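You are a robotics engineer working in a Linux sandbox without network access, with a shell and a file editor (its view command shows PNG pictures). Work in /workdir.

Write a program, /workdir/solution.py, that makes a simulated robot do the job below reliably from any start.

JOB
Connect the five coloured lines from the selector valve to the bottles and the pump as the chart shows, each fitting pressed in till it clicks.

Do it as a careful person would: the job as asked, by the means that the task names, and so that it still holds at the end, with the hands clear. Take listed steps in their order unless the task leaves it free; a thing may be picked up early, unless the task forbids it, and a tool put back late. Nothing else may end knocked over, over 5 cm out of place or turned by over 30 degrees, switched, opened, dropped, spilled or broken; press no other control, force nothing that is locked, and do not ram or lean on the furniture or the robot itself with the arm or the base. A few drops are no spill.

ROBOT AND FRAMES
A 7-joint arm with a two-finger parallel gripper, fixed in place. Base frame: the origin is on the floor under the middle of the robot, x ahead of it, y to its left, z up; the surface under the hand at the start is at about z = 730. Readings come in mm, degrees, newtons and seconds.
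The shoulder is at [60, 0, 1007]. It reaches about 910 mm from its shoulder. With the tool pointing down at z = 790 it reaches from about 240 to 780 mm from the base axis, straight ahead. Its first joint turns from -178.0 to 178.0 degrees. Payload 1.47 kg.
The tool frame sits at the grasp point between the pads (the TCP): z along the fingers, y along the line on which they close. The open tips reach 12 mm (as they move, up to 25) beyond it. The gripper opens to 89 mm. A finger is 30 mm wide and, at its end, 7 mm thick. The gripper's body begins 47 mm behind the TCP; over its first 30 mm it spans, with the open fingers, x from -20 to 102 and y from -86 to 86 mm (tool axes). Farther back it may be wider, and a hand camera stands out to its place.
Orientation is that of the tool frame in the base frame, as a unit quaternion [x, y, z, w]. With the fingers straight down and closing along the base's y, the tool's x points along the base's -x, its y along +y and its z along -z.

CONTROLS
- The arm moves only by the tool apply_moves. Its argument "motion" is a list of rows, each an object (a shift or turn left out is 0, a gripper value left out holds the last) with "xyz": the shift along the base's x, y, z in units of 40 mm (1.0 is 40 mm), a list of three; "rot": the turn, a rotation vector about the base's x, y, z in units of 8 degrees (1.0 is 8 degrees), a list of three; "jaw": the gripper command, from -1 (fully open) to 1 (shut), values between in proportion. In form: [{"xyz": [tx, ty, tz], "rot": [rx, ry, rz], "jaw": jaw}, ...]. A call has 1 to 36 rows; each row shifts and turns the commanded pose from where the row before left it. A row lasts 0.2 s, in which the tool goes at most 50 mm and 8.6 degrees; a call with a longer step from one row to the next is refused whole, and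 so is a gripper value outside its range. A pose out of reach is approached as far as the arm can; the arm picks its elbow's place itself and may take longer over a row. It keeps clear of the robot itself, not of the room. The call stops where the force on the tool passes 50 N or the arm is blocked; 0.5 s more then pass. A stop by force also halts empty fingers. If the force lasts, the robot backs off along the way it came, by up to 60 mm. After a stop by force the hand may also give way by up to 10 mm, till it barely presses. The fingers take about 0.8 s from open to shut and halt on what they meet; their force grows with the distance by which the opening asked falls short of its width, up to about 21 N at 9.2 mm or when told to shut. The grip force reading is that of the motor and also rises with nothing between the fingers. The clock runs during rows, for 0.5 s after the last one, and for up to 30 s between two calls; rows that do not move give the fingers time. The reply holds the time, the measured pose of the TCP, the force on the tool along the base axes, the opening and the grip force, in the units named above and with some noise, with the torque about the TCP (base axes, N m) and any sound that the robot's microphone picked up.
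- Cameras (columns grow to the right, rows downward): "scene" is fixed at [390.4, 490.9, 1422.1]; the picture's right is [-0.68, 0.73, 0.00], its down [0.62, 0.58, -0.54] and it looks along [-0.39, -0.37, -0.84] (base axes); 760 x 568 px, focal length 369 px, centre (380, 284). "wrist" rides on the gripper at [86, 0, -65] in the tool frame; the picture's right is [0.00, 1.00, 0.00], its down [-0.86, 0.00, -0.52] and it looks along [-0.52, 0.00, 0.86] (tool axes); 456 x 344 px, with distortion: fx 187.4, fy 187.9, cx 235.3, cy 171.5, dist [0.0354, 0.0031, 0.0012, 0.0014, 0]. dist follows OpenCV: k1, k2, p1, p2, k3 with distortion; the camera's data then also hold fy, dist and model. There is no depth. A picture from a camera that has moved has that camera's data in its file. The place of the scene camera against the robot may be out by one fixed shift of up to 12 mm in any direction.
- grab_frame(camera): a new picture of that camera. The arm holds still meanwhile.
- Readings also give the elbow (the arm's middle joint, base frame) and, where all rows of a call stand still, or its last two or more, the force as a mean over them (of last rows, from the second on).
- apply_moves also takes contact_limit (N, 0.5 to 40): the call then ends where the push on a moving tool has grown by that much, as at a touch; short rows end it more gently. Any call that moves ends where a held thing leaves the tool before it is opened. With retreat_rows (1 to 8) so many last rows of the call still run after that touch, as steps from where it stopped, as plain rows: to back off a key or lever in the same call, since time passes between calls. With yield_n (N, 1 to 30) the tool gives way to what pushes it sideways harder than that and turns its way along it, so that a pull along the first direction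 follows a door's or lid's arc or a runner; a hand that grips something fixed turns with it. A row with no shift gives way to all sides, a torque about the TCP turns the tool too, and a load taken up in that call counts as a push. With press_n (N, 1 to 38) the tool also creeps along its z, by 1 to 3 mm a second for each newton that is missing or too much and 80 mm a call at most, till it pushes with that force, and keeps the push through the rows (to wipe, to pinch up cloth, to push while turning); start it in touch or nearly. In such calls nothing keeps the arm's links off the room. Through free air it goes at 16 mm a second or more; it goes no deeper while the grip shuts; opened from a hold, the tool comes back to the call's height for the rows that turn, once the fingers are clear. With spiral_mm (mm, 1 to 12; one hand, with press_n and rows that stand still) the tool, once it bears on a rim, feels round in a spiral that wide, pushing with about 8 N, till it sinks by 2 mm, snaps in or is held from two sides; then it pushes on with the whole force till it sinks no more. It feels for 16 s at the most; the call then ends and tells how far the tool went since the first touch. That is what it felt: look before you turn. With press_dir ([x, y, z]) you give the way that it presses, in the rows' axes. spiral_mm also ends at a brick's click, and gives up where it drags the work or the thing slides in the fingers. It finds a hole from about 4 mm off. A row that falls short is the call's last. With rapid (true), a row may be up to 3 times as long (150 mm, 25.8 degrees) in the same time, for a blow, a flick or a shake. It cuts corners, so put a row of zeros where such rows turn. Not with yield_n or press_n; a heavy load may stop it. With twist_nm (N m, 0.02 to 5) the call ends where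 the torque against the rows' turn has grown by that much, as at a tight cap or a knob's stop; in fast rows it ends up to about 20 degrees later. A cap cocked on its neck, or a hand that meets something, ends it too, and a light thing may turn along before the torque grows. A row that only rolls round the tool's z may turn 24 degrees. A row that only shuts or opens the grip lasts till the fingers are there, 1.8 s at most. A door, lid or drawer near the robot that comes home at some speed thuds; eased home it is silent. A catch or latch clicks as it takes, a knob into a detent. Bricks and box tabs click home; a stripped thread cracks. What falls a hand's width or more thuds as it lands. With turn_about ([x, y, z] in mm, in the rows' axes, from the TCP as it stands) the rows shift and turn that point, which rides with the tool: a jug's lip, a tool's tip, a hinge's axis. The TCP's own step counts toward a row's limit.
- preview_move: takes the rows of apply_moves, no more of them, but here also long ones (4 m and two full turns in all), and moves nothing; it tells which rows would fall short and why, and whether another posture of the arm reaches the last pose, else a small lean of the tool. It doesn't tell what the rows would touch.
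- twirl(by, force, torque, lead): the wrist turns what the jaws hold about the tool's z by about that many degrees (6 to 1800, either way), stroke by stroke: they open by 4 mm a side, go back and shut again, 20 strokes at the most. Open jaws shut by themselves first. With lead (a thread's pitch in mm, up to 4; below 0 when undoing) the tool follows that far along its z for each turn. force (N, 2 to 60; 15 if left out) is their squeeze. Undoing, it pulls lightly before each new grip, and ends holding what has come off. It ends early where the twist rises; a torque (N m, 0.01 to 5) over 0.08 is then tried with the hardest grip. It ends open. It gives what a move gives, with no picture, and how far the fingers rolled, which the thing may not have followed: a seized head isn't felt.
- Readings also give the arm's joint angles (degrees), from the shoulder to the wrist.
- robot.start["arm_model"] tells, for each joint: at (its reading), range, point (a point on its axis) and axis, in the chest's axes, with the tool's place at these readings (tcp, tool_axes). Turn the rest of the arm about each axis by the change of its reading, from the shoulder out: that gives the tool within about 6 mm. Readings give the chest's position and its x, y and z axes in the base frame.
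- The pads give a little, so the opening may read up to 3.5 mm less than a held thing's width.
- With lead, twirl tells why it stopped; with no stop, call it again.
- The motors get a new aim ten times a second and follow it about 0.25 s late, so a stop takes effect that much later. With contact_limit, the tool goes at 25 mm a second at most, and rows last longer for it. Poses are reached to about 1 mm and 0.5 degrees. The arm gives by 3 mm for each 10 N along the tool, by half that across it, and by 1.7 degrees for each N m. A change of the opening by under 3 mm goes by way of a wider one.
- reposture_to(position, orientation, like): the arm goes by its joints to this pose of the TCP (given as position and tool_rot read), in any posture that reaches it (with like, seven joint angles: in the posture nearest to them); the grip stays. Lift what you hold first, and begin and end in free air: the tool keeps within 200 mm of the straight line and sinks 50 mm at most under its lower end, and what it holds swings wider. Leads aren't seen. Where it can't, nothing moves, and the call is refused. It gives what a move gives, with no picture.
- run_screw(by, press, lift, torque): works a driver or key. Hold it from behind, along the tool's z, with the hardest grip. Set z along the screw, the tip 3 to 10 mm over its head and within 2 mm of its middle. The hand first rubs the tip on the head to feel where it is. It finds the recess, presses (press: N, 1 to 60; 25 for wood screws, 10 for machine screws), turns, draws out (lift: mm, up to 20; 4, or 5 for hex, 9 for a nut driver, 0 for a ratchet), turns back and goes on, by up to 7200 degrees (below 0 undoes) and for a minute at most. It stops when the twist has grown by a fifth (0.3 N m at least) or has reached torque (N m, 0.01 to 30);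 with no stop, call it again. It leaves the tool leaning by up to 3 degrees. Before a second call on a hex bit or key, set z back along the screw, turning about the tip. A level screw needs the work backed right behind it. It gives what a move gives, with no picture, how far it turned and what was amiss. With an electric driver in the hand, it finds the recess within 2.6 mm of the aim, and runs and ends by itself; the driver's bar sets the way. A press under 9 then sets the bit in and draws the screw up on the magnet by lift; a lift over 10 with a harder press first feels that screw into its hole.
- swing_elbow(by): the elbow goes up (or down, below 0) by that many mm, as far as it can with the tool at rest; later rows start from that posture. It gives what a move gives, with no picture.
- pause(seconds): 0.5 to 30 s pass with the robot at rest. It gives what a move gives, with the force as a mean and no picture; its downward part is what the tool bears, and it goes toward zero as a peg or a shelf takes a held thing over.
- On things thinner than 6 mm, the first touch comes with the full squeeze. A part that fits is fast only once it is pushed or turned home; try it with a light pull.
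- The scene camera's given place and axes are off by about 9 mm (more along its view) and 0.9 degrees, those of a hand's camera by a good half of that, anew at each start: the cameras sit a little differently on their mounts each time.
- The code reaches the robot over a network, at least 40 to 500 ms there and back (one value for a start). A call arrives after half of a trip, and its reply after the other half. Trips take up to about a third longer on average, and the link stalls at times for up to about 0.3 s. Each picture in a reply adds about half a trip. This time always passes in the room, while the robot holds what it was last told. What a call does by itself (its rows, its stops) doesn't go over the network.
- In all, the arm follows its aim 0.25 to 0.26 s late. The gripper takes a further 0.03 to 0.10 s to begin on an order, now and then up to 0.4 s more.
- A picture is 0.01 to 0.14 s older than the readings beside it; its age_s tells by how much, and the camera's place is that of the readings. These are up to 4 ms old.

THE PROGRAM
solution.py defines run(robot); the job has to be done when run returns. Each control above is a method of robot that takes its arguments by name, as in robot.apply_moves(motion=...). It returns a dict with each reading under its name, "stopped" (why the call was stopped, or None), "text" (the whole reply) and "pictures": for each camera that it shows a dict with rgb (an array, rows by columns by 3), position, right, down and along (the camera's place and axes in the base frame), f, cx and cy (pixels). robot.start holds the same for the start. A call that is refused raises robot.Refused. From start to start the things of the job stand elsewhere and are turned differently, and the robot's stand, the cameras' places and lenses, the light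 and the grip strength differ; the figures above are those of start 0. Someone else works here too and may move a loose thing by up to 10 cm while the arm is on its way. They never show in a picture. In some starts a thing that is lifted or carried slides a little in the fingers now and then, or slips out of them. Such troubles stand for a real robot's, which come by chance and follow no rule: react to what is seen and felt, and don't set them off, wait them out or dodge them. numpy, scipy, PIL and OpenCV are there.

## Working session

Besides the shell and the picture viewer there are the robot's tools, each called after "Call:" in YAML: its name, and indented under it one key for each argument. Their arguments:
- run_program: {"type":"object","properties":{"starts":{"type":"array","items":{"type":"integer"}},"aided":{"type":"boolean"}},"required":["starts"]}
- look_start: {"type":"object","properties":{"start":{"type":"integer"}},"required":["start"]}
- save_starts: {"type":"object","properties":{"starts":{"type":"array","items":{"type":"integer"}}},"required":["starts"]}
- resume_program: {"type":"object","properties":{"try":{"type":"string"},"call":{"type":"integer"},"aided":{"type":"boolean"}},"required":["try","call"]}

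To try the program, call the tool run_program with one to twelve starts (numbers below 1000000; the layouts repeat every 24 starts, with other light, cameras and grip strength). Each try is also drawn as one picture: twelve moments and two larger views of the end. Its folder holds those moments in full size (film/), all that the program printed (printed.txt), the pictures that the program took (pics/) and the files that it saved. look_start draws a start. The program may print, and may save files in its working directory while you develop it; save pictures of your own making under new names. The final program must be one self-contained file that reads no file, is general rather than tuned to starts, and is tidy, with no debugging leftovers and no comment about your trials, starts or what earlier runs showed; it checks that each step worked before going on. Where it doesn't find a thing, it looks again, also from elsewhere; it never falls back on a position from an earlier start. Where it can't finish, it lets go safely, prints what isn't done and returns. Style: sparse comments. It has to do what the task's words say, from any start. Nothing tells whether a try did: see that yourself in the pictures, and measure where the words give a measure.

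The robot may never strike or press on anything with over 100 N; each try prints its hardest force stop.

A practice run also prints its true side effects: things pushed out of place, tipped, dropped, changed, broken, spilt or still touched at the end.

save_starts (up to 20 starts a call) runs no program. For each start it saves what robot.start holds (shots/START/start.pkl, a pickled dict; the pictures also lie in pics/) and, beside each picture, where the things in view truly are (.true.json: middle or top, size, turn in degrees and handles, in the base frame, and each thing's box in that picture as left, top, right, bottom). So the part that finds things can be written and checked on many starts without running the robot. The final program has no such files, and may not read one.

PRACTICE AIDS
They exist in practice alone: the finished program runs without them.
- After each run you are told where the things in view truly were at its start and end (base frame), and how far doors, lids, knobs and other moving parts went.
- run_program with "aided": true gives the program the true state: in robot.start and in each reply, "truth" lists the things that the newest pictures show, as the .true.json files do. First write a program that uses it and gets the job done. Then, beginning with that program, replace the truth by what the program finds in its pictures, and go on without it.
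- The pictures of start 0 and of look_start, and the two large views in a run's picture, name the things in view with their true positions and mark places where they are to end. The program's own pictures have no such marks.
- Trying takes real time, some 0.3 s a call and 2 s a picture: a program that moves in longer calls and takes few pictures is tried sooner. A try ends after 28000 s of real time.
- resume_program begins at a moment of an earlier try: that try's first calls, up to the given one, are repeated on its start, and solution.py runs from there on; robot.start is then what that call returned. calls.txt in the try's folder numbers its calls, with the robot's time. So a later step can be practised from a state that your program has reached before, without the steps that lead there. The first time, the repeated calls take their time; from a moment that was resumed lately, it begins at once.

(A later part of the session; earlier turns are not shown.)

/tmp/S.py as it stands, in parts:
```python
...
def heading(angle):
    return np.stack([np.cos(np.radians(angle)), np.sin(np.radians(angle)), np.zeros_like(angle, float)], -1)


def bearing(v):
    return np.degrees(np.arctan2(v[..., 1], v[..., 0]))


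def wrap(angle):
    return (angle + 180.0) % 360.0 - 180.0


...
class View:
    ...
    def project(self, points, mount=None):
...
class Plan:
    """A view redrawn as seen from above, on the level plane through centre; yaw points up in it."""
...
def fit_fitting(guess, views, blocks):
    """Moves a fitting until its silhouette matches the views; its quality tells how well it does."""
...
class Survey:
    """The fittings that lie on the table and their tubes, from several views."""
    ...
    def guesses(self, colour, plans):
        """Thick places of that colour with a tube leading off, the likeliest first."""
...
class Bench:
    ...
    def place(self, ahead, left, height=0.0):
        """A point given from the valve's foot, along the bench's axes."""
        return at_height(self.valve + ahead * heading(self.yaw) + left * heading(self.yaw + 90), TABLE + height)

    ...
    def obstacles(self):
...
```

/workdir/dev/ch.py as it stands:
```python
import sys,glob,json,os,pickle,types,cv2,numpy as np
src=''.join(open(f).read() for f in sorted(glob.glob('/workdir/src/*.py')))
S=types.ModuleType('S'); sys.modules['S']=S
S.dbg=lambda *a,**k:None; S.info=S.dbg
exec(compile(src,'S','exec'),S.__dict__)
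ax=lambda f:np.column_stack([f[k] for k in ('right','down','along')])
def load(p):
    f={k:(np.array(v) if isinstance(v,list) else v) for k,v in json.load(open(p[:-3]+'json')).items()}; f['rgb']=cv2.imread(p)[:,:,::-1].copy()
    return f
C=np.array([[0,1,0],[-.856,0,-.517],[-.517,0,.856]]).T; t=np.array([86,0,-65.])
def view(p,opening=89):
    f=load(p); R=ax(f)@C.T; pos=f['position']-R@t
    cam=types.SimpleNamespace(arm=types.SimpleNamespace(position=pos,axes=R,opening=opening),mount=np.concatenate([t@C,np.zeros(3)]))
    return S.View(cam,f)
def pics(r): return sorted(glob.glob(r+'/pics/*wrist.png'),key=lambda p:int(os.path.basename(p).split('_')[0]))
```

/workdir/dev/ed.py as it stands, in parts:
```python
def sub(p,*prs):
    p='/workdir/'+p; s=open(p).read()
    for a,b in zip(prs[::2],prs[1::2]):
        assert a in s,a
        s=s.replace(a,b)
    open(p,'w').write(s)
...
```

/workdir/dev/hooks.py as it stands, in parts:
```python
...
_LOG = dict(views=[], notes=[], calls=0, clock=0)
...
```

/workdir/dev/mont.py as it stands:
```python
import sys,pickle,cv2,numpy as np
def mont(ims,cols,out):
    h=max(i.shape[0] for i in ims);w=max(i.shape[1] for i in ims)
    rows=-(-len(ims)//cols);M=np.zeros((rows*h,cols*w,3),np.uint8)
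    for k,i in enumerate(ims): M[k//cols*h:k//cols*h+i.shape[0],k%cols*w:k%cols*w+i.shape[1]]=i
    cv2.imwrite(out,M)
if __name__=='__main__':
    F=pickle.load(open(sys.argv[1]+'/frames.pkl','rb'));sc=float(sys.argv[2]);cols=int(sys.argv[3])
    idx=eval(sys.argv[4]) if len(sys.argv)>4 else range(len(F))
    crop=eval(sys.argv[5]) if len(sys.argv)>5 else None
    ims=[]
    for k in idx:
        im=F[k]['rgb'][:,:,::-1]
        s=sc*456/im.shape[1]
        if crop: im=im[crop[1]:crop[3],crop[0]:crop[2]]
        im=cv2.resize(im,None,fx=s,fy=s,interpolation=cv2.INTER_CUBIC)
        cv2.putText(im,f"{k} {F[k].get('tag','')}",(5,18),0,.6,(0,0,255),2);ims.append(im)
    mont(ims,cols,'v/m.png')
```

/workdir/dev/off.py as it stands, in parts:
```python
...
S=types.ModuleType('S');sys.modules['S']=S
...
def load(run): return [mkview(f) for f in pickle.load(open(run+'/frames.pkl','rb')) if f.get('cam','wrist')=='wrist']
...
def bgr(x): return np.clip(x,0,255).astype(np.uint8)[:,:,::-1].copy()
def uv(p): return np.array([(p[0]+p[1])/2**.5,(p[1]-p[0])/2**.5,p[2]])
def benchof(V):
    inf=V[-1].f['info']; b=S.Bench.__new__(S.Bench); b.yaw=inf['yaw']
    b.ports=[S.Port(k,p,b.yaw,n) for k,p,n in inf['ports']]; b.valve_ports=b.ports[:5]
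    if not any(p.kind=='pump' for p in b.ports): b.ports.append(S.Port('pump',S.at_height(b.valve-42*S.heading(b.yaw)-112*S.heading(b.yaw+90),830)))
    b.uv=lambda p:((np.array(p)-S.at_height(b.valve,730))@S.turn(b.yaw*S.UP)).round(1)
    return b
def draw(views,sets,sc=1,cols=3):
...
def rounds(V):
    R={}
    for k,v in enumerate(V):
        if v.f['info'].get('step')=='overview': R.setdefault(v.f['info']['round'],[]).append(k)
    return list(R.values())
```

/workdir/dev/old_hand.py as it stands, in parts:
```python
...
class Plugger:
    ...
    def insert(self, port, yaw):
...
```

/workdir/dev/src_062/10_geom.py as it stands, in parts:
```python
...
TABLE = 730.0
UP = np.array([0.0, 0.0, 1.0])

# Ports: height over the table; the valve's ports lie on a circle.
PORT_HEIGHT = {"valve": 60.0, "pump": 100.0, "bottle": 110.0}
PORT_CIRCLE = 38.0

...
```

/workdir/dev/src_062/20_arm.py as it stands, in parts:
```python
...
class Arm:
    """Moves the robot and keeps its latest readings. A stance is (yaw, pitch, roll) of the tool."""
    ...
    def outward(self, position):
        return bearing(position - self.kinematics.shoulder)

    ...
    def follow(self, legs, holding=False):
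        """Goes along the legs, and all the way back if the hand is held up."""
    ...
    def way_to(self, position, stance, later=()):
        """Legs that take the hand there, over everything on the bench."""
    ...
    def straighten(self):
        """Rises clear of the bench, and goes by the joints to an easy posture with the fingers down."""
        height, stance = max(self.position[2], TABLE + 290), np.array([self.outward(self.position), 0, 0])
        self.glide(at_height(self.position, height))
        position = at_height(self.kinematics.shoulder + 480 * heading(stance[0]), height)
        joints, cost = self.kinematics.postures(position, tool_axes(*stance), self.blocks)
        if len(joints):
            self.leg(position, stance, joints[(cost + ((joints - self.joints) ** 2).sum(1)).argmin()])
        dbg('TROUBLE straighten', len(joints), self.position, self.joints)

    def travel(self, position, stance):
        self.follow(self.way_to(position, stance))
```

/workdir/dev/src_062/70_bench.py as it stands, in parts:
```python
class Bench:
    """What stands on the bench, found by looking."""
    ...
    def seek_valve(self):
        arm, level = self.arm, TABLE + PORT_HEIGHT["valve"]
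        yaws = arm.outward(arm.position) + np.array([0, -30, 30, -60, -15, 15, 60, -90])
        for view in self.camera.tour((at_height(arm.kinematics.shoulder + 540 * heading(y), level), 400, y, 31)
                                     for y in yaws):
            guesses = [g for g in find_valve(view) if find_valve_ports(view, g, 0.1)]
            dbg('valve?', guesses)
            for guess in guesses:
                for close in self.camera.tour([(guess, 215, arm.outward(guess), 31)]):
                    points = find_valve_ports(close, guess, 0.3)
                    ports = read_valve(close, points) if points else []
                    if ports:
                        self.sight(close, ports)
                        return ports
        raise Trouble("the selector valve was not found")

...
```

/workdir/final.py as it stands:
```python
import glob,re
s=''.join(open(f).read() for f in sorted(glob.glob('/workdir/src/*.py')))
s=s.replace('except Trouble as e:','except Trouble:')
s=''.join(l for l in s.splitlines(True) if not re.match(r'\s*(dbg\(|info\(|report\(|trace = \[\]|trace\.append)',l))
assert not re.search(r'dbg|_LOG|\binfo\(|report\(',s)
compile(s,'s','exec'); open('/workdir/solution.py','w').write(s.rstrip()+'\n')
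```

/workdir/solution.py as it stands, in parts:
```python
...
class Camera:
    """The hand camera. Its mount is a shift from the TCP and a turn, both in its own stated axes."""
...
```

```bash
cd /workdir && sed -n 1,60p src/40_ports.py; cat build.sh; cat dev/ed.py
```

```text
@dataclass(eq=False)
class Port:
    kind: str
    point: np.ndarray
    yaw: float = 0.0
    name: str = ""
    colour: str = ""
    plugged: bool = False


def face_mask(rgb, kind):
    """Pixels in the colour of the face around a port: blue on bottles, beige elsewhere."""
    r, g, b = np.moveaxis(rgb, -1, 0)
    if kind == "bottle":
        return (b > 1.45 * r) & (b > 1.35 * g) & (b > 50)
    glare = ((r > 243) & (r > b)) | (rgb.mean(-1) > 248)
    return ((b < 0.91 * r) | glare) & (b > 0.55 * r) & (g > 0.85 * r) & (g < 1.06 * r) & (r > 90)


def find_valve(view):
    origin, axes = view.pose()
    level = TABLE + PORT_HEIGHT["valve"]
    plan = Plan(view, origin + axes[:, 2] * (level - origin[2]) / axes[2, 2], 600, 3.0)
    beige = face_mask(plan.rgb, "valve") & plan.seen
    score = plan.ring_mean(beige, 0, 48) - plan.ring_mean(beige | ~plan.seen, 62, 76)
    return [plan.points[index] for index in peaks(score * plan.seen, 0.55, 33)]


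def bare_spots(plan, kind):
    """How much of the face's colour each pixel lacks, and how much it looks like a port's middle."""
    mix, gain = ((-1, -1, 2), 1.0) if kind == "bottle" else ((1, 1, -1), 1.4)
    tint = plan.rgb @ np.array(mix, np.float32)
    face = face_mask(plan.rgb, kind) & plan.seen
    if face.sum() < 20:
        return np.zeros_like(tint), np.zeros_like(tint)
    lack = np.clip(gain * (1 - tint / np.median(tint[face])), 0, 1)
    return lack, plan.ring_mean(lack, 0, 2.5) - cv2.dilate(plan.ring_mean(lack, 0, 1), plan.ring(6.8, 7.8))


def find_valve_ports(view, centre, least):
    """Where the valve's five evenly spaced ports appear on the level of centre; empty if they don't."""
    plan = Plan(view, centre, 75, 1.0)
    score = np.maximum(bare_spots(plan, "valve")[1], 0) * plan.seen
    best = (least, [])
    for first, radius in itertools.product(range(72), PORT_CIRCLE + np.arange(-5, 6)):
        spokes = np.array([radius * heading(first + 72 * k) for k in range(5)])
        total = np.mean([np.roll(score, s[:2].round().astype(int), (0, 1)) for s in spokes], 0) * (plan.radius < 31)
        if total.max() > best[0]:
            best = (total.max(), list(plan.points[np.unravel_index(total.argmax(), total.shape)] + spokes))
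    return best[1]


def find_single_ports(view, valve):
    """Bottle caps and the pump's port block around the valve."""
    ports = []
    origin = view.pose()[0]
    for kind in ("bottle", "pump"):
        plan = Plan(view, at_height(valve, TABLE + PORT_HEIGHT[kind]), 380, 1.0)
        face = face_mask(plan.rgb, kind) & plan.seen
        if kind == "bottle":
#!/bin/bash
cd /workdir; cat src/*.py dev/hooks.py > solution.py
def sub(p,*prs):
    p='/workdir/'+p; s=open(p).read()
    for a,b in zip(prs[::2],prs[1::2]):
        assert a in s,a
        s=s.replace(a,b)
    open(p,'w').write(s)
def cut(p,a,b,new):
    p='/workdir/'+p; s=open(p).read(); i=s.index(a); j=s.index(b,i) if b else len(s)
    open(p,'w').write(s[:i]+new+s[j:])
```

```bash
cd /workdir && python3 - <<'E'
import sys; sys.path.insert(0,'dev')
from ed import *
sub('src/70_bench.py','''        yaws = arm.outward(arm.position) + np.array([0, -30, 30, -60, -15, 15, 60, -90])
''','''        yaws = sorted(np.linspace(-SWEEP, SWEEP, 7), key=lambda yaw: abs(yaw - arm.outward(arm.position))) * 2
''')
sub('src/10_geom.py','''UP = np.array([0.0, 0.0, 1.0])
''','''UP = np.array([0.0, 0.0, 1.0])

# So far to either side the elbow is well clear of the stand's mast.
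SWEEP = 80.0
''')
sub('src/20_arm.py','''        height, stance = max(self.position[2], TABLE + 290), np.array([self.outward(self.position), 0, 0])
''','''        height = max(self.position[2], TABLE + 290)
        stance = np.array([np.clip(self.outward(self.position), -SWEEP, SWEEP), 0, 0])
''','''    def travel(self, position, stance):
        self.follow(self.way_to(position, stance))
''','''    def travel(self, position, stance):
        legs = self.way_to(position, stance)
        if not legs and abs(self.joints[2]) > 55:
            self.straighten()
            legs = self.way_to(position, stance)
        self.follow(legs)
''')
E
cat > dev/lookonly.py <<'E'


def run(robot):
    arm = Arm(robot)
    b = Bench.__new__(Bench); b.arm, b.camera, b.sightings = arm, Camera(arm), []
    print('start', arm.position.round(), arm.joints)
    p = b.seek_valve()
    print('valve', np.mean([q.point for q in p], 0).round(), arm.joints, _LOG['calls'], len(_LOG['views']))
E
cat src/*.py dev/lookonly.py dev/hooks.py > solution.py; python3 -c "import solution"
```

```text
(no output)
```

Call:
run_program:
  starts: [7206,3108,3084,3006,3032,3117,3093,3083]
  aided: true

```text
start 7206: the program ran to its end; ended at 17 s after 14 calls; force stops 0; side effects: none; picture: runs/067_start7206/film.png
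truly, at the start (base frame, mm): red line middle [-6.0, 476.0, 732.0]; red fitting middle [-154.0, 610.0, 736.0], turned 48.0 degrees; red fitting middle [143.0, 342.0, 736.0], turned 48.0 degrees; white line middle [79.0, 451.0, 732.0]; white fitting middle [-62.0, 592.0, 736.0], turned 45.0 degrees; white fitting middle [221.0, 311.0, 736.0], turned 45.0 degrees; yellow line middle [77.0, 513.0, 732.0]; yellow fitting middle [-59.0, 659.0, 736.0], turned 43.0 degrees; yellow fitting middle [214.0, 367.0, 736.0], turned 43.0 degrees; blue line middle [101.0, 551.0, 732.0]; blue fitting middle [-40.0, 692.0, 736.0], turned 45.0 degrees; blue fitting middle [243.0, 409.0, 736.0], turned 45.0 degrees; green line middle [138.0, 590.0, 732.0]; green fitting middle [-3.0, 731.0, 736.0], turned 45.0 degrees; green fitting middle [279.0, 448.0, 736.0], turned 45.0 degrees
truly, at the end (base frame, mm): red line middle [-6.0, 476.0, 732.0]; red fitting middle [-154.0, 610.0, 736.0], turned 48.0 degrees; white line middle [79.0, 451.0, 732.0]; white fitting middle [-62.0, 592.0, 736.0], turned 45.0 degrees; white fitting middle [221.0, 311.0, 736.0], turned 45.0 degrees; yellow line middle [77.0, 513.0, 732.0]; yellow fitting middle [-59.0, 659.0, 736.0], turned 43.0 degrees; yellow fitting middle [214.0, 367.0, 736.0], turned 43.0 degrees; blue line middle [101.0, 551.0, 732.0]; blue fitting middle [-40.0, 692.0, 736.0], turned 45.0 degrees; blue fitting middle [243.0, 409.0, 736.0], turned 45.0 degrees; green line middle [138.0, 590.0, 732.0]; green fitting middle [-3.0, 731.0, 736.0], turned 45.0 degrees; green fitting middle [279.0, 448.0, 736.0], turned 45.0 degrees; line chart middle [495.0, 734.0, 863.0], turned -48.0 degrees; stopcock middle [63.0, 980.0, 753.0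], turned -45.0 degrees
start [-290.  448.  996.] [ 83.1  29.6  58.9  87.5 -25.6  77.4 -35.7]
valve [201. 631. 790.] [ 72.3  14.9   4.8 122.5  -4.   11.6   3.2] 14 2

start 3108: the program ran to its end; ended at 17 s after 15 calls; force stops 0; side effects: none; picture: runs/067_start3108/film.png
truly, at the start (base frame, mm): red line middle [11.0, 457.0, 732.0]; red fitting middle [-131.0, 597.0, 736.0], turned 45.0 degrees; red fitting middle [153.0, 316.0, 736.0], turned 45.0 degrees; white line middle [94.0, 407.0, 732.0]; white fitting middle [-30.0, 564.0, 736.0], turned 38.0 degrees; white fitting middle [218.0, 250.0, 736.0], turned 38.0 degrees; yellow line middle [77.0, 488.0, 732.0]; yellow fitting middle [-61.0, 633.0, 736.0], turned 44.0 degrees; yellow fitting middle [215.0, 343.0, 736.0], turned 44.0 degrees; blue line middle [101.0, 551.0, 732.0]; blue fitting middle [-40.0, 692.0, 736.0], turned 45.0 degrees; blue fitting middle [243.0, 409.0, 736.0], turned 45.0 degrees; green line middle [119.0, 585.0, 732.0]; green fitting middle [-23.0, 727.0, 736.0], turned 45.0 degrees; green fitting middle [260.0, 444.0, 736.0], turned 45.0 degrees
truly, at the end (base frame, mm): red line middle [11.0, 457.0, 732.0]; red fitting middle [-131.0, 597.0, 736.0], turned 45.0 degrees; white line middle [94.0, 407.0, 732.0]; white fitting middle [-30.0, 564.0, 736.0], turned 38.0 degrees; yellow line middle [77.0, 488.0, 732.0]; yellow fitting middle [-61.0, 633.0, 736.0], turned 44.0 degrees; blue line middle [101.0, 551.0, 732.0]; blue fitting middle [-40.0, 692.0, 736.0], turned 45.0 degrees; blue fitting middle [243.0, 409.0, 736.0], turned 45.0 degrees; green line middle [119.0, 585.0, 732.0]; green fitting middle [-23.0, 727.0, 736.0], turned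 45.0 degrees; green fitting middle [260.0, 444.0, 736.0], turned 45.0 degrees; line chart middle [393.0, 702.0, 863.0], turned -50.0 degrees
start [-288.  450. 1048.] [ 85.3  28.5  58.6  79.2 -24.1  85.4 -37.5]
valve [203. 636. 790.] [ 73.   15.    4.4 122.3  -3.9  11.7   2.7] 14 2

start 3084: the program ran to its end; ended at 16 s after 14 calls; force stops 0; side effects: none; picture: runs/067_start3084/film.png
truly, at the start (base frame, mm): red line middle [11.0, 457.0, 732.0]; red fitting middle [-131.0, 597.0, 736.0], turned 45.0 degrees; red fitting middle [153.0, 316.0, 736.0], turned 45.0 degrees; white line middle [94.0, 407.0, 732.0]; white fitting middle [-30.0, 564.0, 736.0], turned 38.0 degrees; white fitting middle [218.0, 250.0, 736.0], turned 38.0 degrees; yellow line middle [77.0, 488.0, 732.0]; yellow fitting middle [-61.0, 633.0, 736.0], turned 44.0 degrees; yellow fitting middle [215.0, 343.0, 736.0], turned 44.0 degrees; blue line middle [101.0, 551.0, 732.0]; blue fitting middle [-40.0, 692.0, 736.0], turned 45.0 degrees; blue fitting middle [243.0, 409.0, 736.0], turned 45.0 degrees; green line middle [119.0, 585.0, 732.0]; green fitting middle [-23.0, 727.0, 736.0], turned 45.0 degrees; green fitting middle [260.0, 444.0, 736.0], turned 45.0 degrees
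truly, at the end (base frame, mm): red line middle [11.0, 457.0, 732.0]; red fitting middle [-131.0, 597.0, 736.0], turned 45.0 degrees; white line middle [94.0, 407.0, 732.0]; white fitting middle [-30.0, 564.0, 736.0], turned 38.0 degrees; yellow line middle [77.0, 488.0, 732.0]; yellow fitting middle [-61.0, 633.0, 736.0], turned 44.0 degrees; blue line middle [101.0, 551.0, 732.0]; blue fitting middle [-40.0, 692.0, 736.0], turned 45.0 degrees; blue fitting middle [243.0, 409.0, 736.0], turned 45.0 degrees; green line middle [119.0, 585.0, 732.0]; green fitting middle [-23.0, 727.0, 736.0], turned 45.0 degrees; green fitting middle [260.0, 444.0, 736.0], turned 45.0 degrees; line chart middle [393.0, 702.0, 863.0], turned -50.0 degrees
start [-267.  463.  993.] [ 89.8  23.3  44.1  89.1 -16.7  74.3 -43.9]
valve [203. 637. 790.] [ 74.1  16.5   2.8 120.2  -2.7  12.3   1.8] 14 2

start 3006: the program ran to its end; ended at 16 s after 14 calls; force stops 0; side effects: none; picture: runs/067_start3006/film.png
truly, at the start (base frame, mm): red line middle [-6.0, 476.0, 732.0]; red fitting middle [-154.0, 610.0, 736.0], turned 48.0 degrees; red fitting middle [143.0, 342.0, 736.0], turned 48.0 degrees; white line middle [79.0, 451.0, 732.0]; white fitting middle [-62.0, 592.0, 736.0], turned 45.0 degrees; white fitting middle [221.0, 311.0, 736.0], turned 45.0 degrees; yellow line middle [77.0, 513.0, 732.0]; yellow fitting middle [-59.0, 659.0, 736.0], turned 43.0 degrees; yellow fitting middle [214.0, 367.0, 736.0], turned 43.0 degrees; blue line middle [101.0, 551.0, 732.0]; blue fitting middle [-40.0, 692.0, 736.0], turned 45.0 degrees; blue fitting middle [243.0, 409.0, 736.0], turned 45.0 degrees; green line middle [138.0, 590.0, 732.0]; green fitting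 middle [-3.0, 731.0, 736.0], turned 45.0 degrees; green fitting middle [279.0, 448.0, 736.0], turned 45.0 degrees
truly, at the end (base frame, mm): red line middle [-6.0, 476.0, 732.0]; red fitting middle [143.0, 342.0, 736.0], turned 48.0 degrees; white line middle [79.0, 451.0, 732.0]; white fitting middle [-62.0, 592.0, 736.0], turned 45.0 degrees; white fitting middle [221.0, 311.0, 736.0], turned 45.0 degrees; yellow line middle [77.0, 513.0, 732.0]; yellow fitting middle [-59.0, 659.0, 736.0], turned 43.0 degrees; yellow fitting middle [214.0, 367.0, 736.0], turned 43.0 degrees; blue line middle [101.0, 551.0, 732.0]; blue fitting middle [-40.0, 692.0, 736.0], turned 45.0 degrees; blue fitting middle [243.0, 409.0, 736.0], turned 45.0 degrees; green line middle [138.0, 590.0, 732.0]; green fitting middle [-3.0, 731.0, 736.0], turned 45.0 degrees; green fitting middle [279.0, 448.0, 736.0], turned 45.0 degrees; line chart middle [495.0, 734.0, 863.0], turned -48.0 degrees; stopcock middle [63.0, 980.0, 753.0], turned -45.0 degrees
start [-254.  470. 1076.] [ 83.1  27.6  57.6  74.7 -23.   89.6 -42.4]
valve [200. 631. 790.] [ 73.3  14.1   4.3 123.7  -3.7  11.2   2.7] 14 2

start 3032: the program ran to its end; ended at 13 s after 14 calls; force stops 0; side effects: none; picture: runs/067_start3032/film.png
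truly, at the start (base frame, mm): red line middle [97.0, 458.0, 732.0]; red fitting middle [-46.0, 598.0, 736.0], turned 46.0 degrees; red fitting middle [241.0, 319.0, 736.0], turned 46.0 degrees; white line middle [168.0, 467.0, 732.0]; white fitting middle [27.0, 607.0, 736.0], turned 46.0 degrees; white fitting middle [319.0, 337.0, 736.0], turned 45.0 degrees; yellow line middle [127.0, 531.0, 733.0]; yellow fitting middle [-12.0, 673.0, 736.0], turned 45.0 degrees; yellow fitting middle [223.0, 363.0, 736.0], turned 11.0 degrees; blue line middle [172.0, 551.0, 732.0]; blue fitting middle [30.0, 692.0, 736.0], turned 45.0 degrees; blue fitting middle [313.0, 409.0, 736.0], turned 45.0 degrees; green line middle [189.0, 585.0, 732.0]; green fitting middle [48.0, 727.0, 736.0], turned 45.0 degrees; green fitting middle [331.0, 444.0, 736.0], turned 45.0 degrees
truly, at the end (base frame, mm): red line middle [97.0, 458.0, 732.0]; red fitting middle [-46.0, 598.0, 736.0], turned 46.0 degrees; red fitting middle [241.0, 319.0, 736.0], turned 46.0 degrees; white line middle [168.0, 467.0, 732.0]; white fitting middle [27.0, 607.0, 736.0], turned 46.0 degrees; white fitting middle [319.0, 337.0, 736.0], turned 45.0 degrees; yellow line middle [127.0, 531.0, 733.0]; yellow fitting middle [-12.0, 673.0, 736.0], turned 45.0 degrees; yellow fitting middle [223.0, 363.0, 736.0], turned 11.0 degrees; blue line middle [172.0, 551.0, 732.0]; blue fitting middle [30.0, 692.0, 736.0], turned 45.0 degrees; blue fitting middle [313.0, 409.0, 736.0], turned 45.0 degrees; green line middle [189.0, 585.0, 732.0]; green fitting middle [48.0, 727.0, 736.0], turned 45.0 degrees; green fitting middle [331.0, 444.0, 736.0], turned 45.0 degrees; line chart middle [521.0, 722.0, 863.0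], turned -40.0 degrees
start [-233.  452. 1061.] [ 82.   17.   49.3  86.4 -12.9  82.5 -48.3]
valve [271. 630. 790.] [ 68.2  17.7   3.2 118.4  -2.7  13.    1.7] 14 2

start 3117: the program ran to its end; ended at 18 s after 17 calls; force stops 0; side effects: none; picture: runs/067_start3117/film.png
truly, at the start (base frame, mm): red line middle [208.0, 331.0, 732.0]; red fitting middle [350.0, 191.0, 736.0], turned 45.0 degrees; white line middle [253.0, 343.0, 732.0]; white fitting middle [393.0, 200.0, 736.0], turned 43.0 degrees; yellow line middle [217.0, 411.0, 732.0]; yellow fitting middle [369.0, 280.0, 736.0], turned 50.0 degrees; blue line middle [296.0, 381.0, 732.0]; blue fitting middle [422.0, 226.0, 736.0], turned 38.0 degrees; green line middle [293.0, 478.0, 732.0]; green fitting middle [440.0, 342.0, 736.0], turned 47.0 degrees; tip rack middle [711.0, 209.0, 757.0], turned -45.0 degrees
truly, at the end (base frame, mm): red line middle [208.0, 331.0, 732.0]; red fitting middle [350.0, 191.0, 736.0], turned 45.0 degrees; white line middle [253.0, 343.0, 732.0]; white fitting middle [393.0, 200.0, 736.0], turned 43.0 degrees; yellow line middle [217.0, 411.0, 732.0]; yellow fitting middle [61.0, 537.0, 736.0], turned 56.0 degrees; yellow fitting middle [369.0, 280.0, 736.0], turned 50.0 degrees; blue line middle [296.0, 381.0, 732.0]; blue fitting middle [169.0, 536.0, 736.0], turned 39.0 degrees; blue fitting middle [422.0, 226.0, 736.0], turned 38.0 degrees; green line middle [293.0, 478.0, 732.0]; green fitting middle [147.0, 614.0, 736.0], turned 47.0 degrees; green fitting middle [440.0, 342.0, 736.0], turned 47.0 degrees; line chart middle [667.0, 674.0, 863.0], turned -35.0 degrees; stopcock middle [240.0, 873.0, 753.0], turned -45.0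 degrees; manifold cover middle [117.0, 831.0, 739.0], turned -45.0 degrees
start [ 424.  106. 1030.] [  88.9  -40.8  -54.7  123.8  -32.4   83.9 -134.1]
valve [382. 530. 790.] [ 54.7  10.1   3.6 129.2  -2.3   9.6   1.6] 17 2

start 3093: the program ran to its end; ended at 19 s after 17 calls; force stops 0; side effects: none; picture: runs/067_start3093/film.png
truly, at the start (base frame, mm): red line middle [208.0, 331.0, 732.0]; red fitting middle [65.0, 471.0, 736.0], turned 45.0 degrees; red fitting middle [350.0, 191.0, 736.0], turned 45.0 degrees; white line middle [253.0, 343.0, 732.0]; white fitting middle [106.0, 478.0, 736.0], turned 51.0 degrees; white fitting middle [393.0, 200.0, 736.0], turned 43.0 degrees; yellow line middle [217.0, 411.0, 732.0]; yellow fitting middle [61.0, 537.0, 736.0], turned 56.0 degrees; yellow fitting middle [369.0, 280.0, 736.0], turned 50.0 degrees; blue line middle [296.0, 381.0, 732.0]; blue fitting middle [169.0, 536.0, 736.0], turned 39.0 degrees; blue fitting middle [422.0, 226.0, 736.0], turned 38.0 degrees; green line middle [293.0, 478.0, 732.0]; green fitting middle [147.0, 614.0, 736.0], turned 47.0 degrees; green fitting middle [440.0, 342.0, 736.0], turned 47.0 degrees
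truly, at the end (base frame, mm): red line middle [208.0, 331.0, 732.0]; red fitting middle [65.0, 471.0, 736.0], turned 45.0 degrees; red fitting middle [350.0, 191.0, 736.0], turned 45.0 degrees; white line middle [253.0, 343.0, 732.0]; white fitting middle [106.0, 478.0, 736.0], turned 51.0 degrees; white fitting middle [393.0, 200.0, 736.0], turned 43.0 degrees; yellow line middle [217.0, 411.0, 732.0]; yellow fitting middle [61.0, 537.0, 736.0], turned 56.0 degrees; yellow fitting middle [369.0, 280.0, 736.0], turned 50.0 degrees; blue line middle [296.0, 381.0, 732.0]; blue fitting middle [169.0, 536.0, 736.0], turned 39.0 degrees; blue fitting middle [422.0, 226.0, 736.0], turned 38.0 degrees; green line middle [293.0, 478.0, 732.0]; green fitting middle [147.0, 614.0, 736.0], turned 47.0 degrees; green fitting middle [440.0, 342.0, 736.0], turned 47.0 degrees; line chart middle [667.0, 674.0, 863.0], turned -35.0 degrees
start [ 376.  108. 1093.] [  68.6  -36.1  -34.6  121.4  -19.5   89.6 -140.4]
valve [378. 531. 790.] [ 54.2  10.1   3.9 129.1  -2.   10.1   1.4] 17 2

start 3083: the program ran to its end; ended at 19 s after 17 calls; force stops 0; side effects: none; picture: runs/067_start3083/film.png
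truly, at the start (base frame, mm): red line middle [175.0, 373.0, 732.0]; red fitting middle [320.0, 235.0, 736.0], turned 46.0 degrees; white line middle [225.0, 392.0, 732.0]; white fitting middle [367.0, 251.0, 736.0], turned 45.0 degrees; yellow line middle [243.0, 427.0, 732.0]; yellow fitting middle [385.0, 286.0, 736.0], turned 45.0 degrees; blue line middle [278.0, 445.0, 732.0]; blue fitting middle [419.0, 303.0, 736.0], turned 45.0 degrees; green line middle [295.0, 479.0, 732.0]; green fitting middle [437.0, 338.0, 736.0], turned 45.0 degrees; tip rack middle [711.0, 209.0, 757.0], turned -45.0 degrees; tube block middle [769.0, 158.0, 745.0], turned -45.0 degrees
truly, at the end (base frame, mm): red line middle [175.0, 373.0, 732.0]; red fitting middle [30.0, 511.0, 736.0], turned 46.0 degrees; red fitting middle [320.0, 235.0, 736.0], turned 46.0 degrees; white line middle [225.0, 392.0, 732.0]; white fitting middle [84.0, 534.0, 736.0], turned 45.0 degrees; white fitting middle [367.0, 251.0, 736.0], turned 45.0 degrees; yellow line middle [243.0, 427.0, 732.0]; yellow fitting middle [102.0, 568.0, 736.0], turned 45.0 degrees; yellow fitting middle [385.0, 286.0, 736.0], turned 45.0 degrees; blue line middle [278.0, 445.0, 732.0]; blue fitting middle [136.0, 586.0, 736.0], turned 45.0 degrees; blue fitting middle [419.0, 303.0, 736.0], turned 45.0 degrees; green line middle [295.0, 479.0, 732.0]; green fitting middle [154.0, 621.0, 736.0], turned 45.0 degrees; green fitting middle [437.0, 338.0, 736.0], turned 45.0 degrees; line chart middle [673.0, 617.0, 863.0], turned -57.0 degrees
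start [ 443.  135. 1014.] [  86.5  -28.   -56.3  122.6  -23.8   75.2 -139.9]
valve [385. 525. 790.] [ 52.7   8.5   4.4 130.6  -2.2   9.8   1.5] 17 2
```

```bash
cd /workdir && python3 - <<'E'
import sys; sys.path.insert(0,'dev')
from ed import *
sub('src/70_bench.py','''        yaws = sorted(np.linspace(-SWEEP, SWEEP, 7), key=lambda yaw: abs(yaw - arm.outward(arm.position))) * 2
''','''        yaws = [yaw for count in (7, 6)
                for yaw in sorted(np.linspace(-SWEEP, SWEEP, count), key=lambda y: abs(y - arm.outward(arm.position)))]
''')
E
python3 final.py; grep -c REFUSED runs/067_*/dbg.txt; cat /tmp/e.py; cat dev/off.py; grep -E "seen|TROUBLE|MOVE|pinch|drawn" runs/065_start7219/dbg.txt | cut -c1-220 | sed -n 1,60p
```

```text
runs/067_start3006/dbg.txt:0
runs/067_start3032/dbg.txt:0
runs/067_start3083/dbg.txt:0
runs/067_start3084/dbg.txt:0
runs/067_start3093/dbg.txt:0
runs/067_start3108/dbg.txt:1
runs/067_start3117/dbg.txt:0
runs/067_start7206/dbg.txt:0
import sys; sys.path.insert(0,'/workdir/dev')
from ch import *
from mont import mont
P=pics(sys.argv[1]); print(len(P))
ims=[]
for p in eval('P['+sys.argv[2]+']'):
    im=cv2.resize(cv2.imread(p),None,fx=.6,fy=.6,interpolation=cv2.INTER_AREA); cv2.putText(im,os.path.basename(p).split('_')[0],(3,14),0,.5,(0,0,255),2); ims.append(im)
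mont(ims,5,'v/m.png')
import pickle,glob,types,sys,os,numpy as np,cv2
sys.path.insert(0,'/workdir/dev')
from mont import mont
np.set_printoptions(precision=2,suppress=True,linewidth=170)
S=types.ModuleType('S');sys.modules['S']=S
S.dbg=lambda *a:None
src=''.join(open(f).read() for f in sorted(glob.glob('/workdir/src/*.py')))
open('/tmp/S.py','w').write(src)
exec(compile(src,'/tmp/S.py','exec'),S.__dict__)
NS=types.SimpleNamespace
def mkview(f,cam=None):
    st=np.column_stack([f[k] for k in ('right','down','along')])
    nom=np.concatenate([(f['position']-f['p'])@st,np.zeros(3)])
    cam=cam or NS(mount=f.get('mount',nom),nominal=f.get('nominal',nom))
    cam.arm=NS(position=f['p'],axes=f['R'],opening=f['opening'])
    v=S.View(cam,f);v.f=f;return v
def load(run): return [mkview(f) for f in pickle.load(open(run+'/frames.pkl','rb')) if f.get('cam','wrist')=='wrist']
def shot(s):
    d=pickle.load(open(f'/workdir/shots/{s}/start.pkl','rb'))
    return mkview(dict(d['pictures']['wrist'],p=np.array(d['position']),R=S.Rotation.from_quat(d['tool_rot']).as_matrix(),opening=d['opening']))
def bgr(x): return np.clip(x,0,255).astype(np.uint8)[:,:,::-1].copy()
def uv(p): return np.array([(p[0]+p[1])/2**.5,(p[1]-p[0])/2**.5,p[2]])
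def benchof(V):
    inf=V[-1].f['info']; b=S.Bench.__new__(S.Bench); b.yaw=inf['yaw']
    b.ports=[S.Port(k,p,b.yaw,n) for k,p,n in inf['ports']]; b.valve_ports=b.ports[:5]
    if not any(p.kind=='pump' for p in b.ports): b.ports.append(S.Port('pump',S.at_height(b.valve-42*S.heading(b.yaw)-112*S.heading(b.yaw+90),830)))
    b.uv=lambda p:((np.array(p)-S.at_height(b.valve,730))@S.turn(b.yaw*S.UP)).round(1)
    return b
def draw(views,sets,sc=1,cols=3):
    ims=[]
    for v in views:
        im=cv2.resize(bgr(v.rgb),None,fx=sc,fy=sc)
        for P,c in sets:
            if len(P):
                for q in v.project(np.array(P)): cv2.circle(im,tuple(((q+.5)*sc).astype(int).tolist()),1,c,-1)
        ims.append(im)
    mont(ims,cols,'v/m.png')
def rounds(V):
    R={}
    for k,v in enumerate(V):
        if v.f['info'].get('step')=='overview': R.setdefault(v.f['info']['round'],[]).append(k)
    return list(R.values())
[102 108s v15] seen {'red': [([-238, 146, 6], 88, 0, 0.87), ([-255, -252, 6], -93, 0, 0.86)], 'yellow': [([-173, 213, 6], 92, 0, 0.87), ([-199, -182, 6], -105, 0, 0.84)], 'white': [([-217, 238, 7], 90, 0, 0.75), ([-217, 
[102 108s v15] MOVE red bottle grip (16, 0) hi [-244, 137, 77] via [-250, 140, 80] front [-108, 134, 166] yaw -7
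[198 251s v22] seen {'red': [([-218, -85, 8], -143, 0, 0.85)]}
[198 251s v22] MOVE red 2 grip (20, 0) hi [-194, -56, 77] via [-180, -35, 80] front [-98, 50, 117] yaw -7
[228 292s v26] TROUBLE forced drop over 2
[231 296s v26] TROUBLE forced drop
[260 333s v29] seen {'red': [([-218, -81, 6], -132, 0, 0.83)]}
[260 333s v29] MOVE red 2 grip (20, 0) hi [-194, -53, 77] via [-180, -35, 80] front [-100, 50, 117] yaw -7
[344 450s v36] seen {'yellow': [([-173, 213, 6], 92, 0, 0.88), ([-199, -181, 6], -105, 0, 0.84)], 'white': [([-217, 239, 7], 86, 0, 0.74), ([-214, -157, 7], -96, 0, 0.69)]}
[344 450s v36] MOVE white pump grip (16, 0) hi [-252, 113, 77] via [-285, 0, 80] front [-115, -28, 155] yaw -49
[429 570s v43] seen {'white': [([-226, -198, 7], -132, 0, 0.64)]}
[465 609s v51] seen {'white': [([-227, -198, 8], -132, 0, 0.68)]}
[479 633s v52] pinch 2 64 [322.91 188.1  758.65] [-87.47  20.     0.  ] 12.2 [ 0.11 -0.01  0.19] True
[509 666s v56] seen {'white': [([-190, 119, 8], 178, 0, 0.72)]}
[509 666s v56] MOVE white 3 grip (20, 0) hi [-161, 94, 77] via [-145, 70, 80] front [-72, -14, 117] yaw 7
[540 708s v60] TROUBLE forced drop over 3
[543 712s v60] TROUBLE forced drop
[559 731s v63] seen {'white': []}
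[595 771s v71] seen {'white': [([43, 319, 12], 11, 0, 0.6)]}
[607 795s v72] pinch 2 31 [149.26 750.32 758.98] [56.19 20.    0.  ] 0.0 [ 0.18 -0.06  0.28] True
[607 795s v72] TROUBLE the fingers missed the line
[625 816s v75] seen {'white': []}
[665 862s v83] seen {'white': []}
[665 862s v83] TROUBLE regrip pump
[679 891s v84] drawn [-0.25 -0.09 -0.24] 12.3
[720 942s v88] seen {'white': []}
[756 981s v96] seen {'white': []}
[769 1005s v97] pinch 8 58 [139.54 298.96 770.01] [-48.64   0.     0.  ] 2.5 [ 0.03 -0.03 -0.04] False
[800 1038s v101] seen {'white': []}
[840 1083s v109] seen {'white': [([-92, 129, 10], 159, 0, 0.57)]}
[856 1111s v110] pinch 2 66 [186.25 517.83 755.2 ] [204.13   0.     0.  ] 12.9 [-0.19 -0.23  0.09] True
[885 1142s v114] seen {'white': []}
[925 1185s v122] seen {'white': []}
[941 1213s v123] pinch 8 66 [112.6  547.89 755.2 ] [209.51   0.     0.  ] 9.7 [ 0.11 -0.14  1.86] False
[978 1256s v127] seen {'white': [([-264, 276, 8], 21, 0, 0.78)]}
[978 1256s v127] MOVE white pump grip (16, 0) hi [-193, 206, 147] via [-110, 140, 220] front [-115, -29, 155] yaw -49
[1104 1428s v134] seen {'white': []}
[1140 1467s v142] seen {'white': []}
[1140 1467s v142] TROUBLE regrip pump
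[1154 1496s v143] drawn [-0.34  0.14 -0.15] 12.8
[1195 1548s v147] seen {'white': []}
[1231 1588s v155] seen {'white': []}
[1244 1613s v156] pinch 10 61 [326.86 262.73 772.91] [153.88   0.     0.  ] 2.5 [ 0.06 -0.22  0.17] False
[1276 1648s v160] seen {'white': [([-141, -202, 7], -150, 0, 0.71)]}
[1312 1687s v168] seen {'white': []}
[1324 1711s v169] pinch 14 61 [405.23 279.46 779.01] [121.49   0.     0.  ] 2.4 [ 0.09 -0.18  0.08] False
[1355 1748s v173] seen {'yellow': [([-172, 205, 6], 97, 0, 0.87), ([-171, -193, 6], -97, 0, 0.85)]}
[1355 1748s v173] MOVE yellow bottle grip (16, 0) hi [-227, -248, 112] via [-285, -315, 150] front [-193, -329, 167] yaw 35
[1437 1874s v177] TROUBLE straighten 68 [ 507.4  175.1 1020.4] [  8.4   0.4  13.1 107.6  -0.2  71.9   0.1]
[1450 1888s v180] seen {'yellow': [([-178, -78, 7], 116, 0, 0.84)]}
[1450 1888s v180] MOVE yellow 4 grip (20, 0) hi [-158, -80, 77] via [-145, -70, 80] front [-87, 16, 117] yaw -28
[1469 1915s v182] TROUBLE the fingers do not hold the fitting well
[1487 1936s v185] seen {'yellow': [([-184, -72, 6], 144, 0, 0.83)]}
[1487 1936s v185] MOVE yellow 4 grip (20, 0) hi [-159, -75, 77] via [-145, -70, 80] front [-88, 17, 117] yaw -28
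[1520 1979s v189] TROUBLE forced drop over 4
[1523 1983s v189] TROUBLE forced drop
```

```bash
cd /workdir && python3 /tmp/e.py runs/065_start7219 85:91 && echo ok
```

```text
194
ok
```

```bash
cd /workdir && cat > /tmp/w.py <<'E'
import sys; sys.path.insert(0,'dev')
from off import *
V=load('runs/065_start7219'); b=benchof(V); b.blocks=b.obstacles()
idx=[86,87,88,145,146,147,132,133,134]
for k in (88,147,134,101,114):
    print(k,[(b.uv(t['middle']).tolist()) for v in V[k-2:k+1] for t in (v.f['truth'] or []) if t.get('name')=='white fitting'][:4])
draw([V[k] for k in idx],[],1,3)
E
python3 /tmp/w.py
```

```text
Traceback (most recent call last):
  File "/tmp/w.py", line 6, in <module>
    print(k,[(b.uv(t['middle']).tolist()) for v in V[k-2:k+1] for t in (v.f['truth'] or []) if t.get('name')=='white fitting'][:4])
                   ~^^^^^^^^^^
KeyError: 'middle'
```

View /workdir/v/m.png

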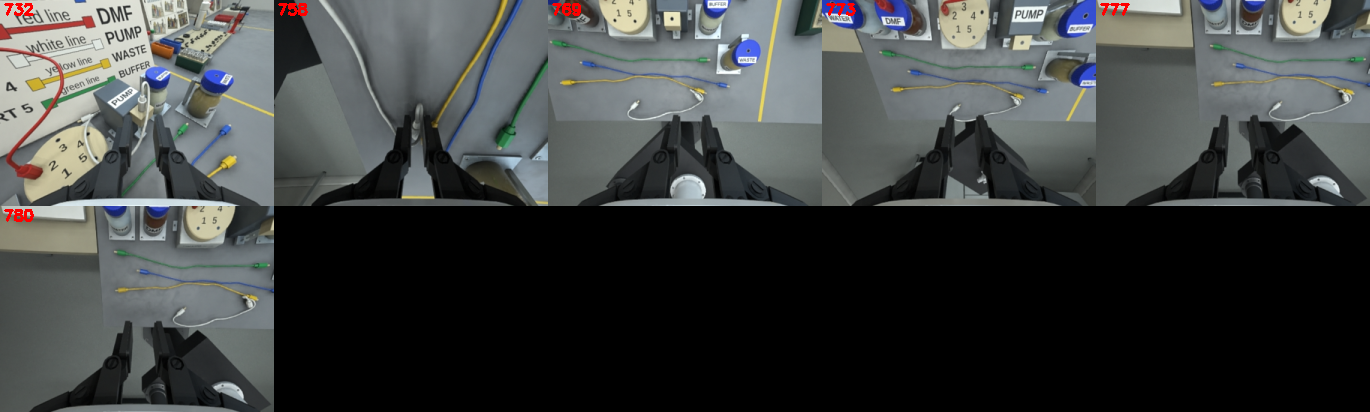

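```bash
cd /workdir && cat > /tmp/w.py <<'E'
import sys; sys.path.insert(0,'dev')
from off import *
V=load('runs/065_start7219'); b=benchof(V); b.blocks=b.obstacles()
print([t for t in V[88].f['truth'] if 'white fit' in t['name']][:1])
def mid(t): return np.array([v for k,v in t.items() if 'middle' in k or k=='centre'][0])
ims=[]
for ks in rounds(V):
    if ks[-1] not in (63,75,88,101,114,134,147,168,160): continue
    vs=[V[k] for k in ks]
    T={tuple(mid(t)) for v in vs for t in (v.f['truth'] or []) if t['name']=='white fitting'}
    s=S.Survey.__new__(S.Survey); s.views=vs; s.blocks=b.blocks
    plans=[S.Plan(v,b.place(-130,0,6.5),420,1.6,blocks=b.blocks) for v in vs]
    for p in plans: p.seen&=(p.points-b.valve)@S.heading(b.yaw)>-360
    G=s.guesses('white',plans)
    print(ks[-1],'truth',[b.uv(t).tolist() for t in T])
    for g in G[:6]:
        f=S.fit_fitting(g,vs,b.blocks)
        print('   ',b.uv(g.centre),round(g.quality,2),round(S.wrap(S.bearing(g.axis)-b.yaw)),'->',b.uv(f.centre),round(S.wrap(S.bearing(f.axis)-b.yaw)),round(f.dip),round(f.quality,2))
    for t in T:
        for v in vs[:3]:
            q=v.project(np.array(t)); ims.append(cv2.resize(cv2.getRectSubPix(bgr(v.rgb),(70,70),tuple(map(float,q))),None,fx=2,fy=2,interpolation=cv2.INTER_CUBIC)); cv2.putText(ims[-1],str(ks[-1]),(3,12),0,.4,(0,0,255))
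mont(ims,9,'v/m.png')
E
python3 /tmp/w.py
```

```text
[{'name': 'white fitting', 'centre': [319.0, 216.0, 740.0], 'size': [14.0, 14.0, 40.0], 'yaw': 170.0, 'tilt': 68, 'foot_top_z': [724.0, 755.0]}]
63 truth [[-42.0, -111.3, 110.0], [89.5, -59.0, 6.0]]
    [ 13.4 -75.8   6.5] 0.82 0 -> [ 13.4 -75.8   6.5] 0 0 0.0
    [ 0.9 63.9  6.5] 0.29 15 -> [ 0.9 63.9  6.5] 15 0 0.0
    [-33.5 -67.    6.5] 0.18 -45 -> [-33.5 -67.    6.5] -45 0 0.0
    [ 30.4 282.9   6.5] 0.13 0 -> [ 30.4 282.9   6.5] 0 0 0.0
    [-283.8 -351.     6.5] 0.11 90 -> [-285.4 -355.3    2.9] 63 -37 0.31
75 truth [[-42.0, -111.3, 110.0], [89.5, -59.0, 6.0]]
    [ 13.4 -75.8   6.5] 0.8 0 -> [ 13.4 -75.8   6.5] 0 0 0.0
    [-0.2 61.7  6.5] 0.35 -15 -> [-0.2 61.7  6.5] -15 0 0.0
    [-33.5 -67.    6.5] 0.15 -45 -> [-33.5 -67.    6.5] -45 0 0.0
    [-283.8 -351.     6.5] 0.11 90 -> [-284.3 -368.     0.6] 103 7 -0.14
88 truth [[-211.7, -177.8, 10.0], [-238.6, 23.0, 6.0]]
    [-214.  -183.6    6.5] 0.42 -135 -> [-211.3 -179.3   11. ] -134 20 0.52
    [  12.3 -147.1    6.5] 0.33 0 -> [  12.3 -147.1    6.5] 0 0 0.0
    [ 1.  61.1  6.5] 0.31 0 -> [ 1.  61.1  6.5] 0 0 0.0
    [-324.1    1.2    6.5] 0.29 -150 -> [-305.9    8.5    8.1] -47 -58 0.11
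    [-263.   -87.9    6.5] 0.15 -75 -> [-261.3  -99.3    6.4] -71 0 0.21
    [-285.6   24.5    6.5] 0.13 75 -> [-280.7   32.4   10.6] 85 15 0.32
101 truth [[-85.9, 127.7, 8.0], [-142.5, 17.3, 10.0]]
    [-144.4   16.5    6.5] 0.4 -165 -> [-146.9   15.3   15.1] -161 -21 0.5
    [-0.2 61.7  6.5] 0.31 -15 -> [-0.2 61.7  6.5] -15 0 0.0
    [-68.1  46.7   6.5] 0.13 135 -> [-68.1  46.7   6.5] 135 0 0.0
    [-108.8   15.     6.5] 0.12 135 -> [-125.4   19.     8.1] 158 6 0.18
    [-283.8 -351.     6.5] 0.11 90 -> [-285.5 -356.4    2.3] 63 -37 0.35
114 truth [[-131.2, 20.2, 10.0], [-112.1, 193.4, 6.0]]
    [-133.3   16.4    6.5] 0.42 -120 -> [-132.9   13.8   11.7] -109 0 0.48
    [-0.2 62.8  6.5] 0.34 15 -> [-0.2 62.8  6.5] 15 0 0.0
    [-80.5  60.8   6.5] 0.16 -135 -> [-90.   54.9   8. ] -138 0 0.2
    [-283.8 -353.3    6.5] 0.11 90 -> [-286.3 -357.6    1.1] 62 -37 0.33
134 truth [[-146.7, 40.0, 9.0], [-42.7, -112.0, 110.0]]
    [ 1.  63.4  6.5] 0.31 0 -> [ 1.  63.4  6.5] 0 0 0.0
    [-12.9 -67.1   6.5] 0.14 75 -> [-12.9 -67.1   6.5] 75 0 0.0
147 truth [[-206.8, -155.9, 7.0], [-238.6, 6.0, 8.0]]
    [ 1.  61.1  6.5] 0.29 0 -> [ 1.  61.1  6.5] 0 0 0.0
    [-243.4  -32.     6.5] 0.13 -135 -> [-254.2  -48.5    4.8] -122 0 0.21
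    [-258.1  -55.7    6.5] 0.11 -135 -> [-263.2  -64.8    4.6] -120 0 0.24
    [ -4.7 -59.4   6.5] 0.11 15 -> [ -4.7 -59.4   6.5] 15 0 0.0
160 truth [[-180.6, -101.5, 8.0], [-141.7, -202.6, 6.0]]
    [-141.9 -203.5    6.5] 0.75 -150 -> [-141.  -202.     7.1] -150 0 0.71
    [-183.7  -98.8    6.5] 0.56 105 -> [-182.7  -96.5   11.8] 111 -18 0.48
    [  12.3 -147.1    6.5] 0.39 0 -> [  12.3 -147.1    6.5] 0 0 0.0
    [-0.2 61.7  6.5] 0.33 -15 -> [-0.2 61.7  6.5] -15 0 0.0
    [-120.6 -219.2    6.5] 0.14 45 -> [-120.6 -219.2    6.5] 45 0 0.0
    [-190.2 -141.7    6.5] 0.13 -135 -> [-197.2 -153.4    5. ] -123 0 0.19
168 truth [[-180.6, -101.5, 8.0], [-141.7, -202.6, 6.0]]
    [-183.7  -98.8    6.5] 0.54 105 -> [-182.6  -96.6   11.7] 111 -16 0.49
    [ 2.1 62.2  6.5] 0.39 0 -> [ 2.1 62.2  6.5] 0 0 0.0
    [ -59.2 -288.2    6.5] 0.13 -105 -> [ -59.2 -288.2    6.5] -105 0 0.0
    [-189.1 -140.6    6.5] 0.13 -135 -> [-196.3 -152.4    4.8] -124 0 0.23
```

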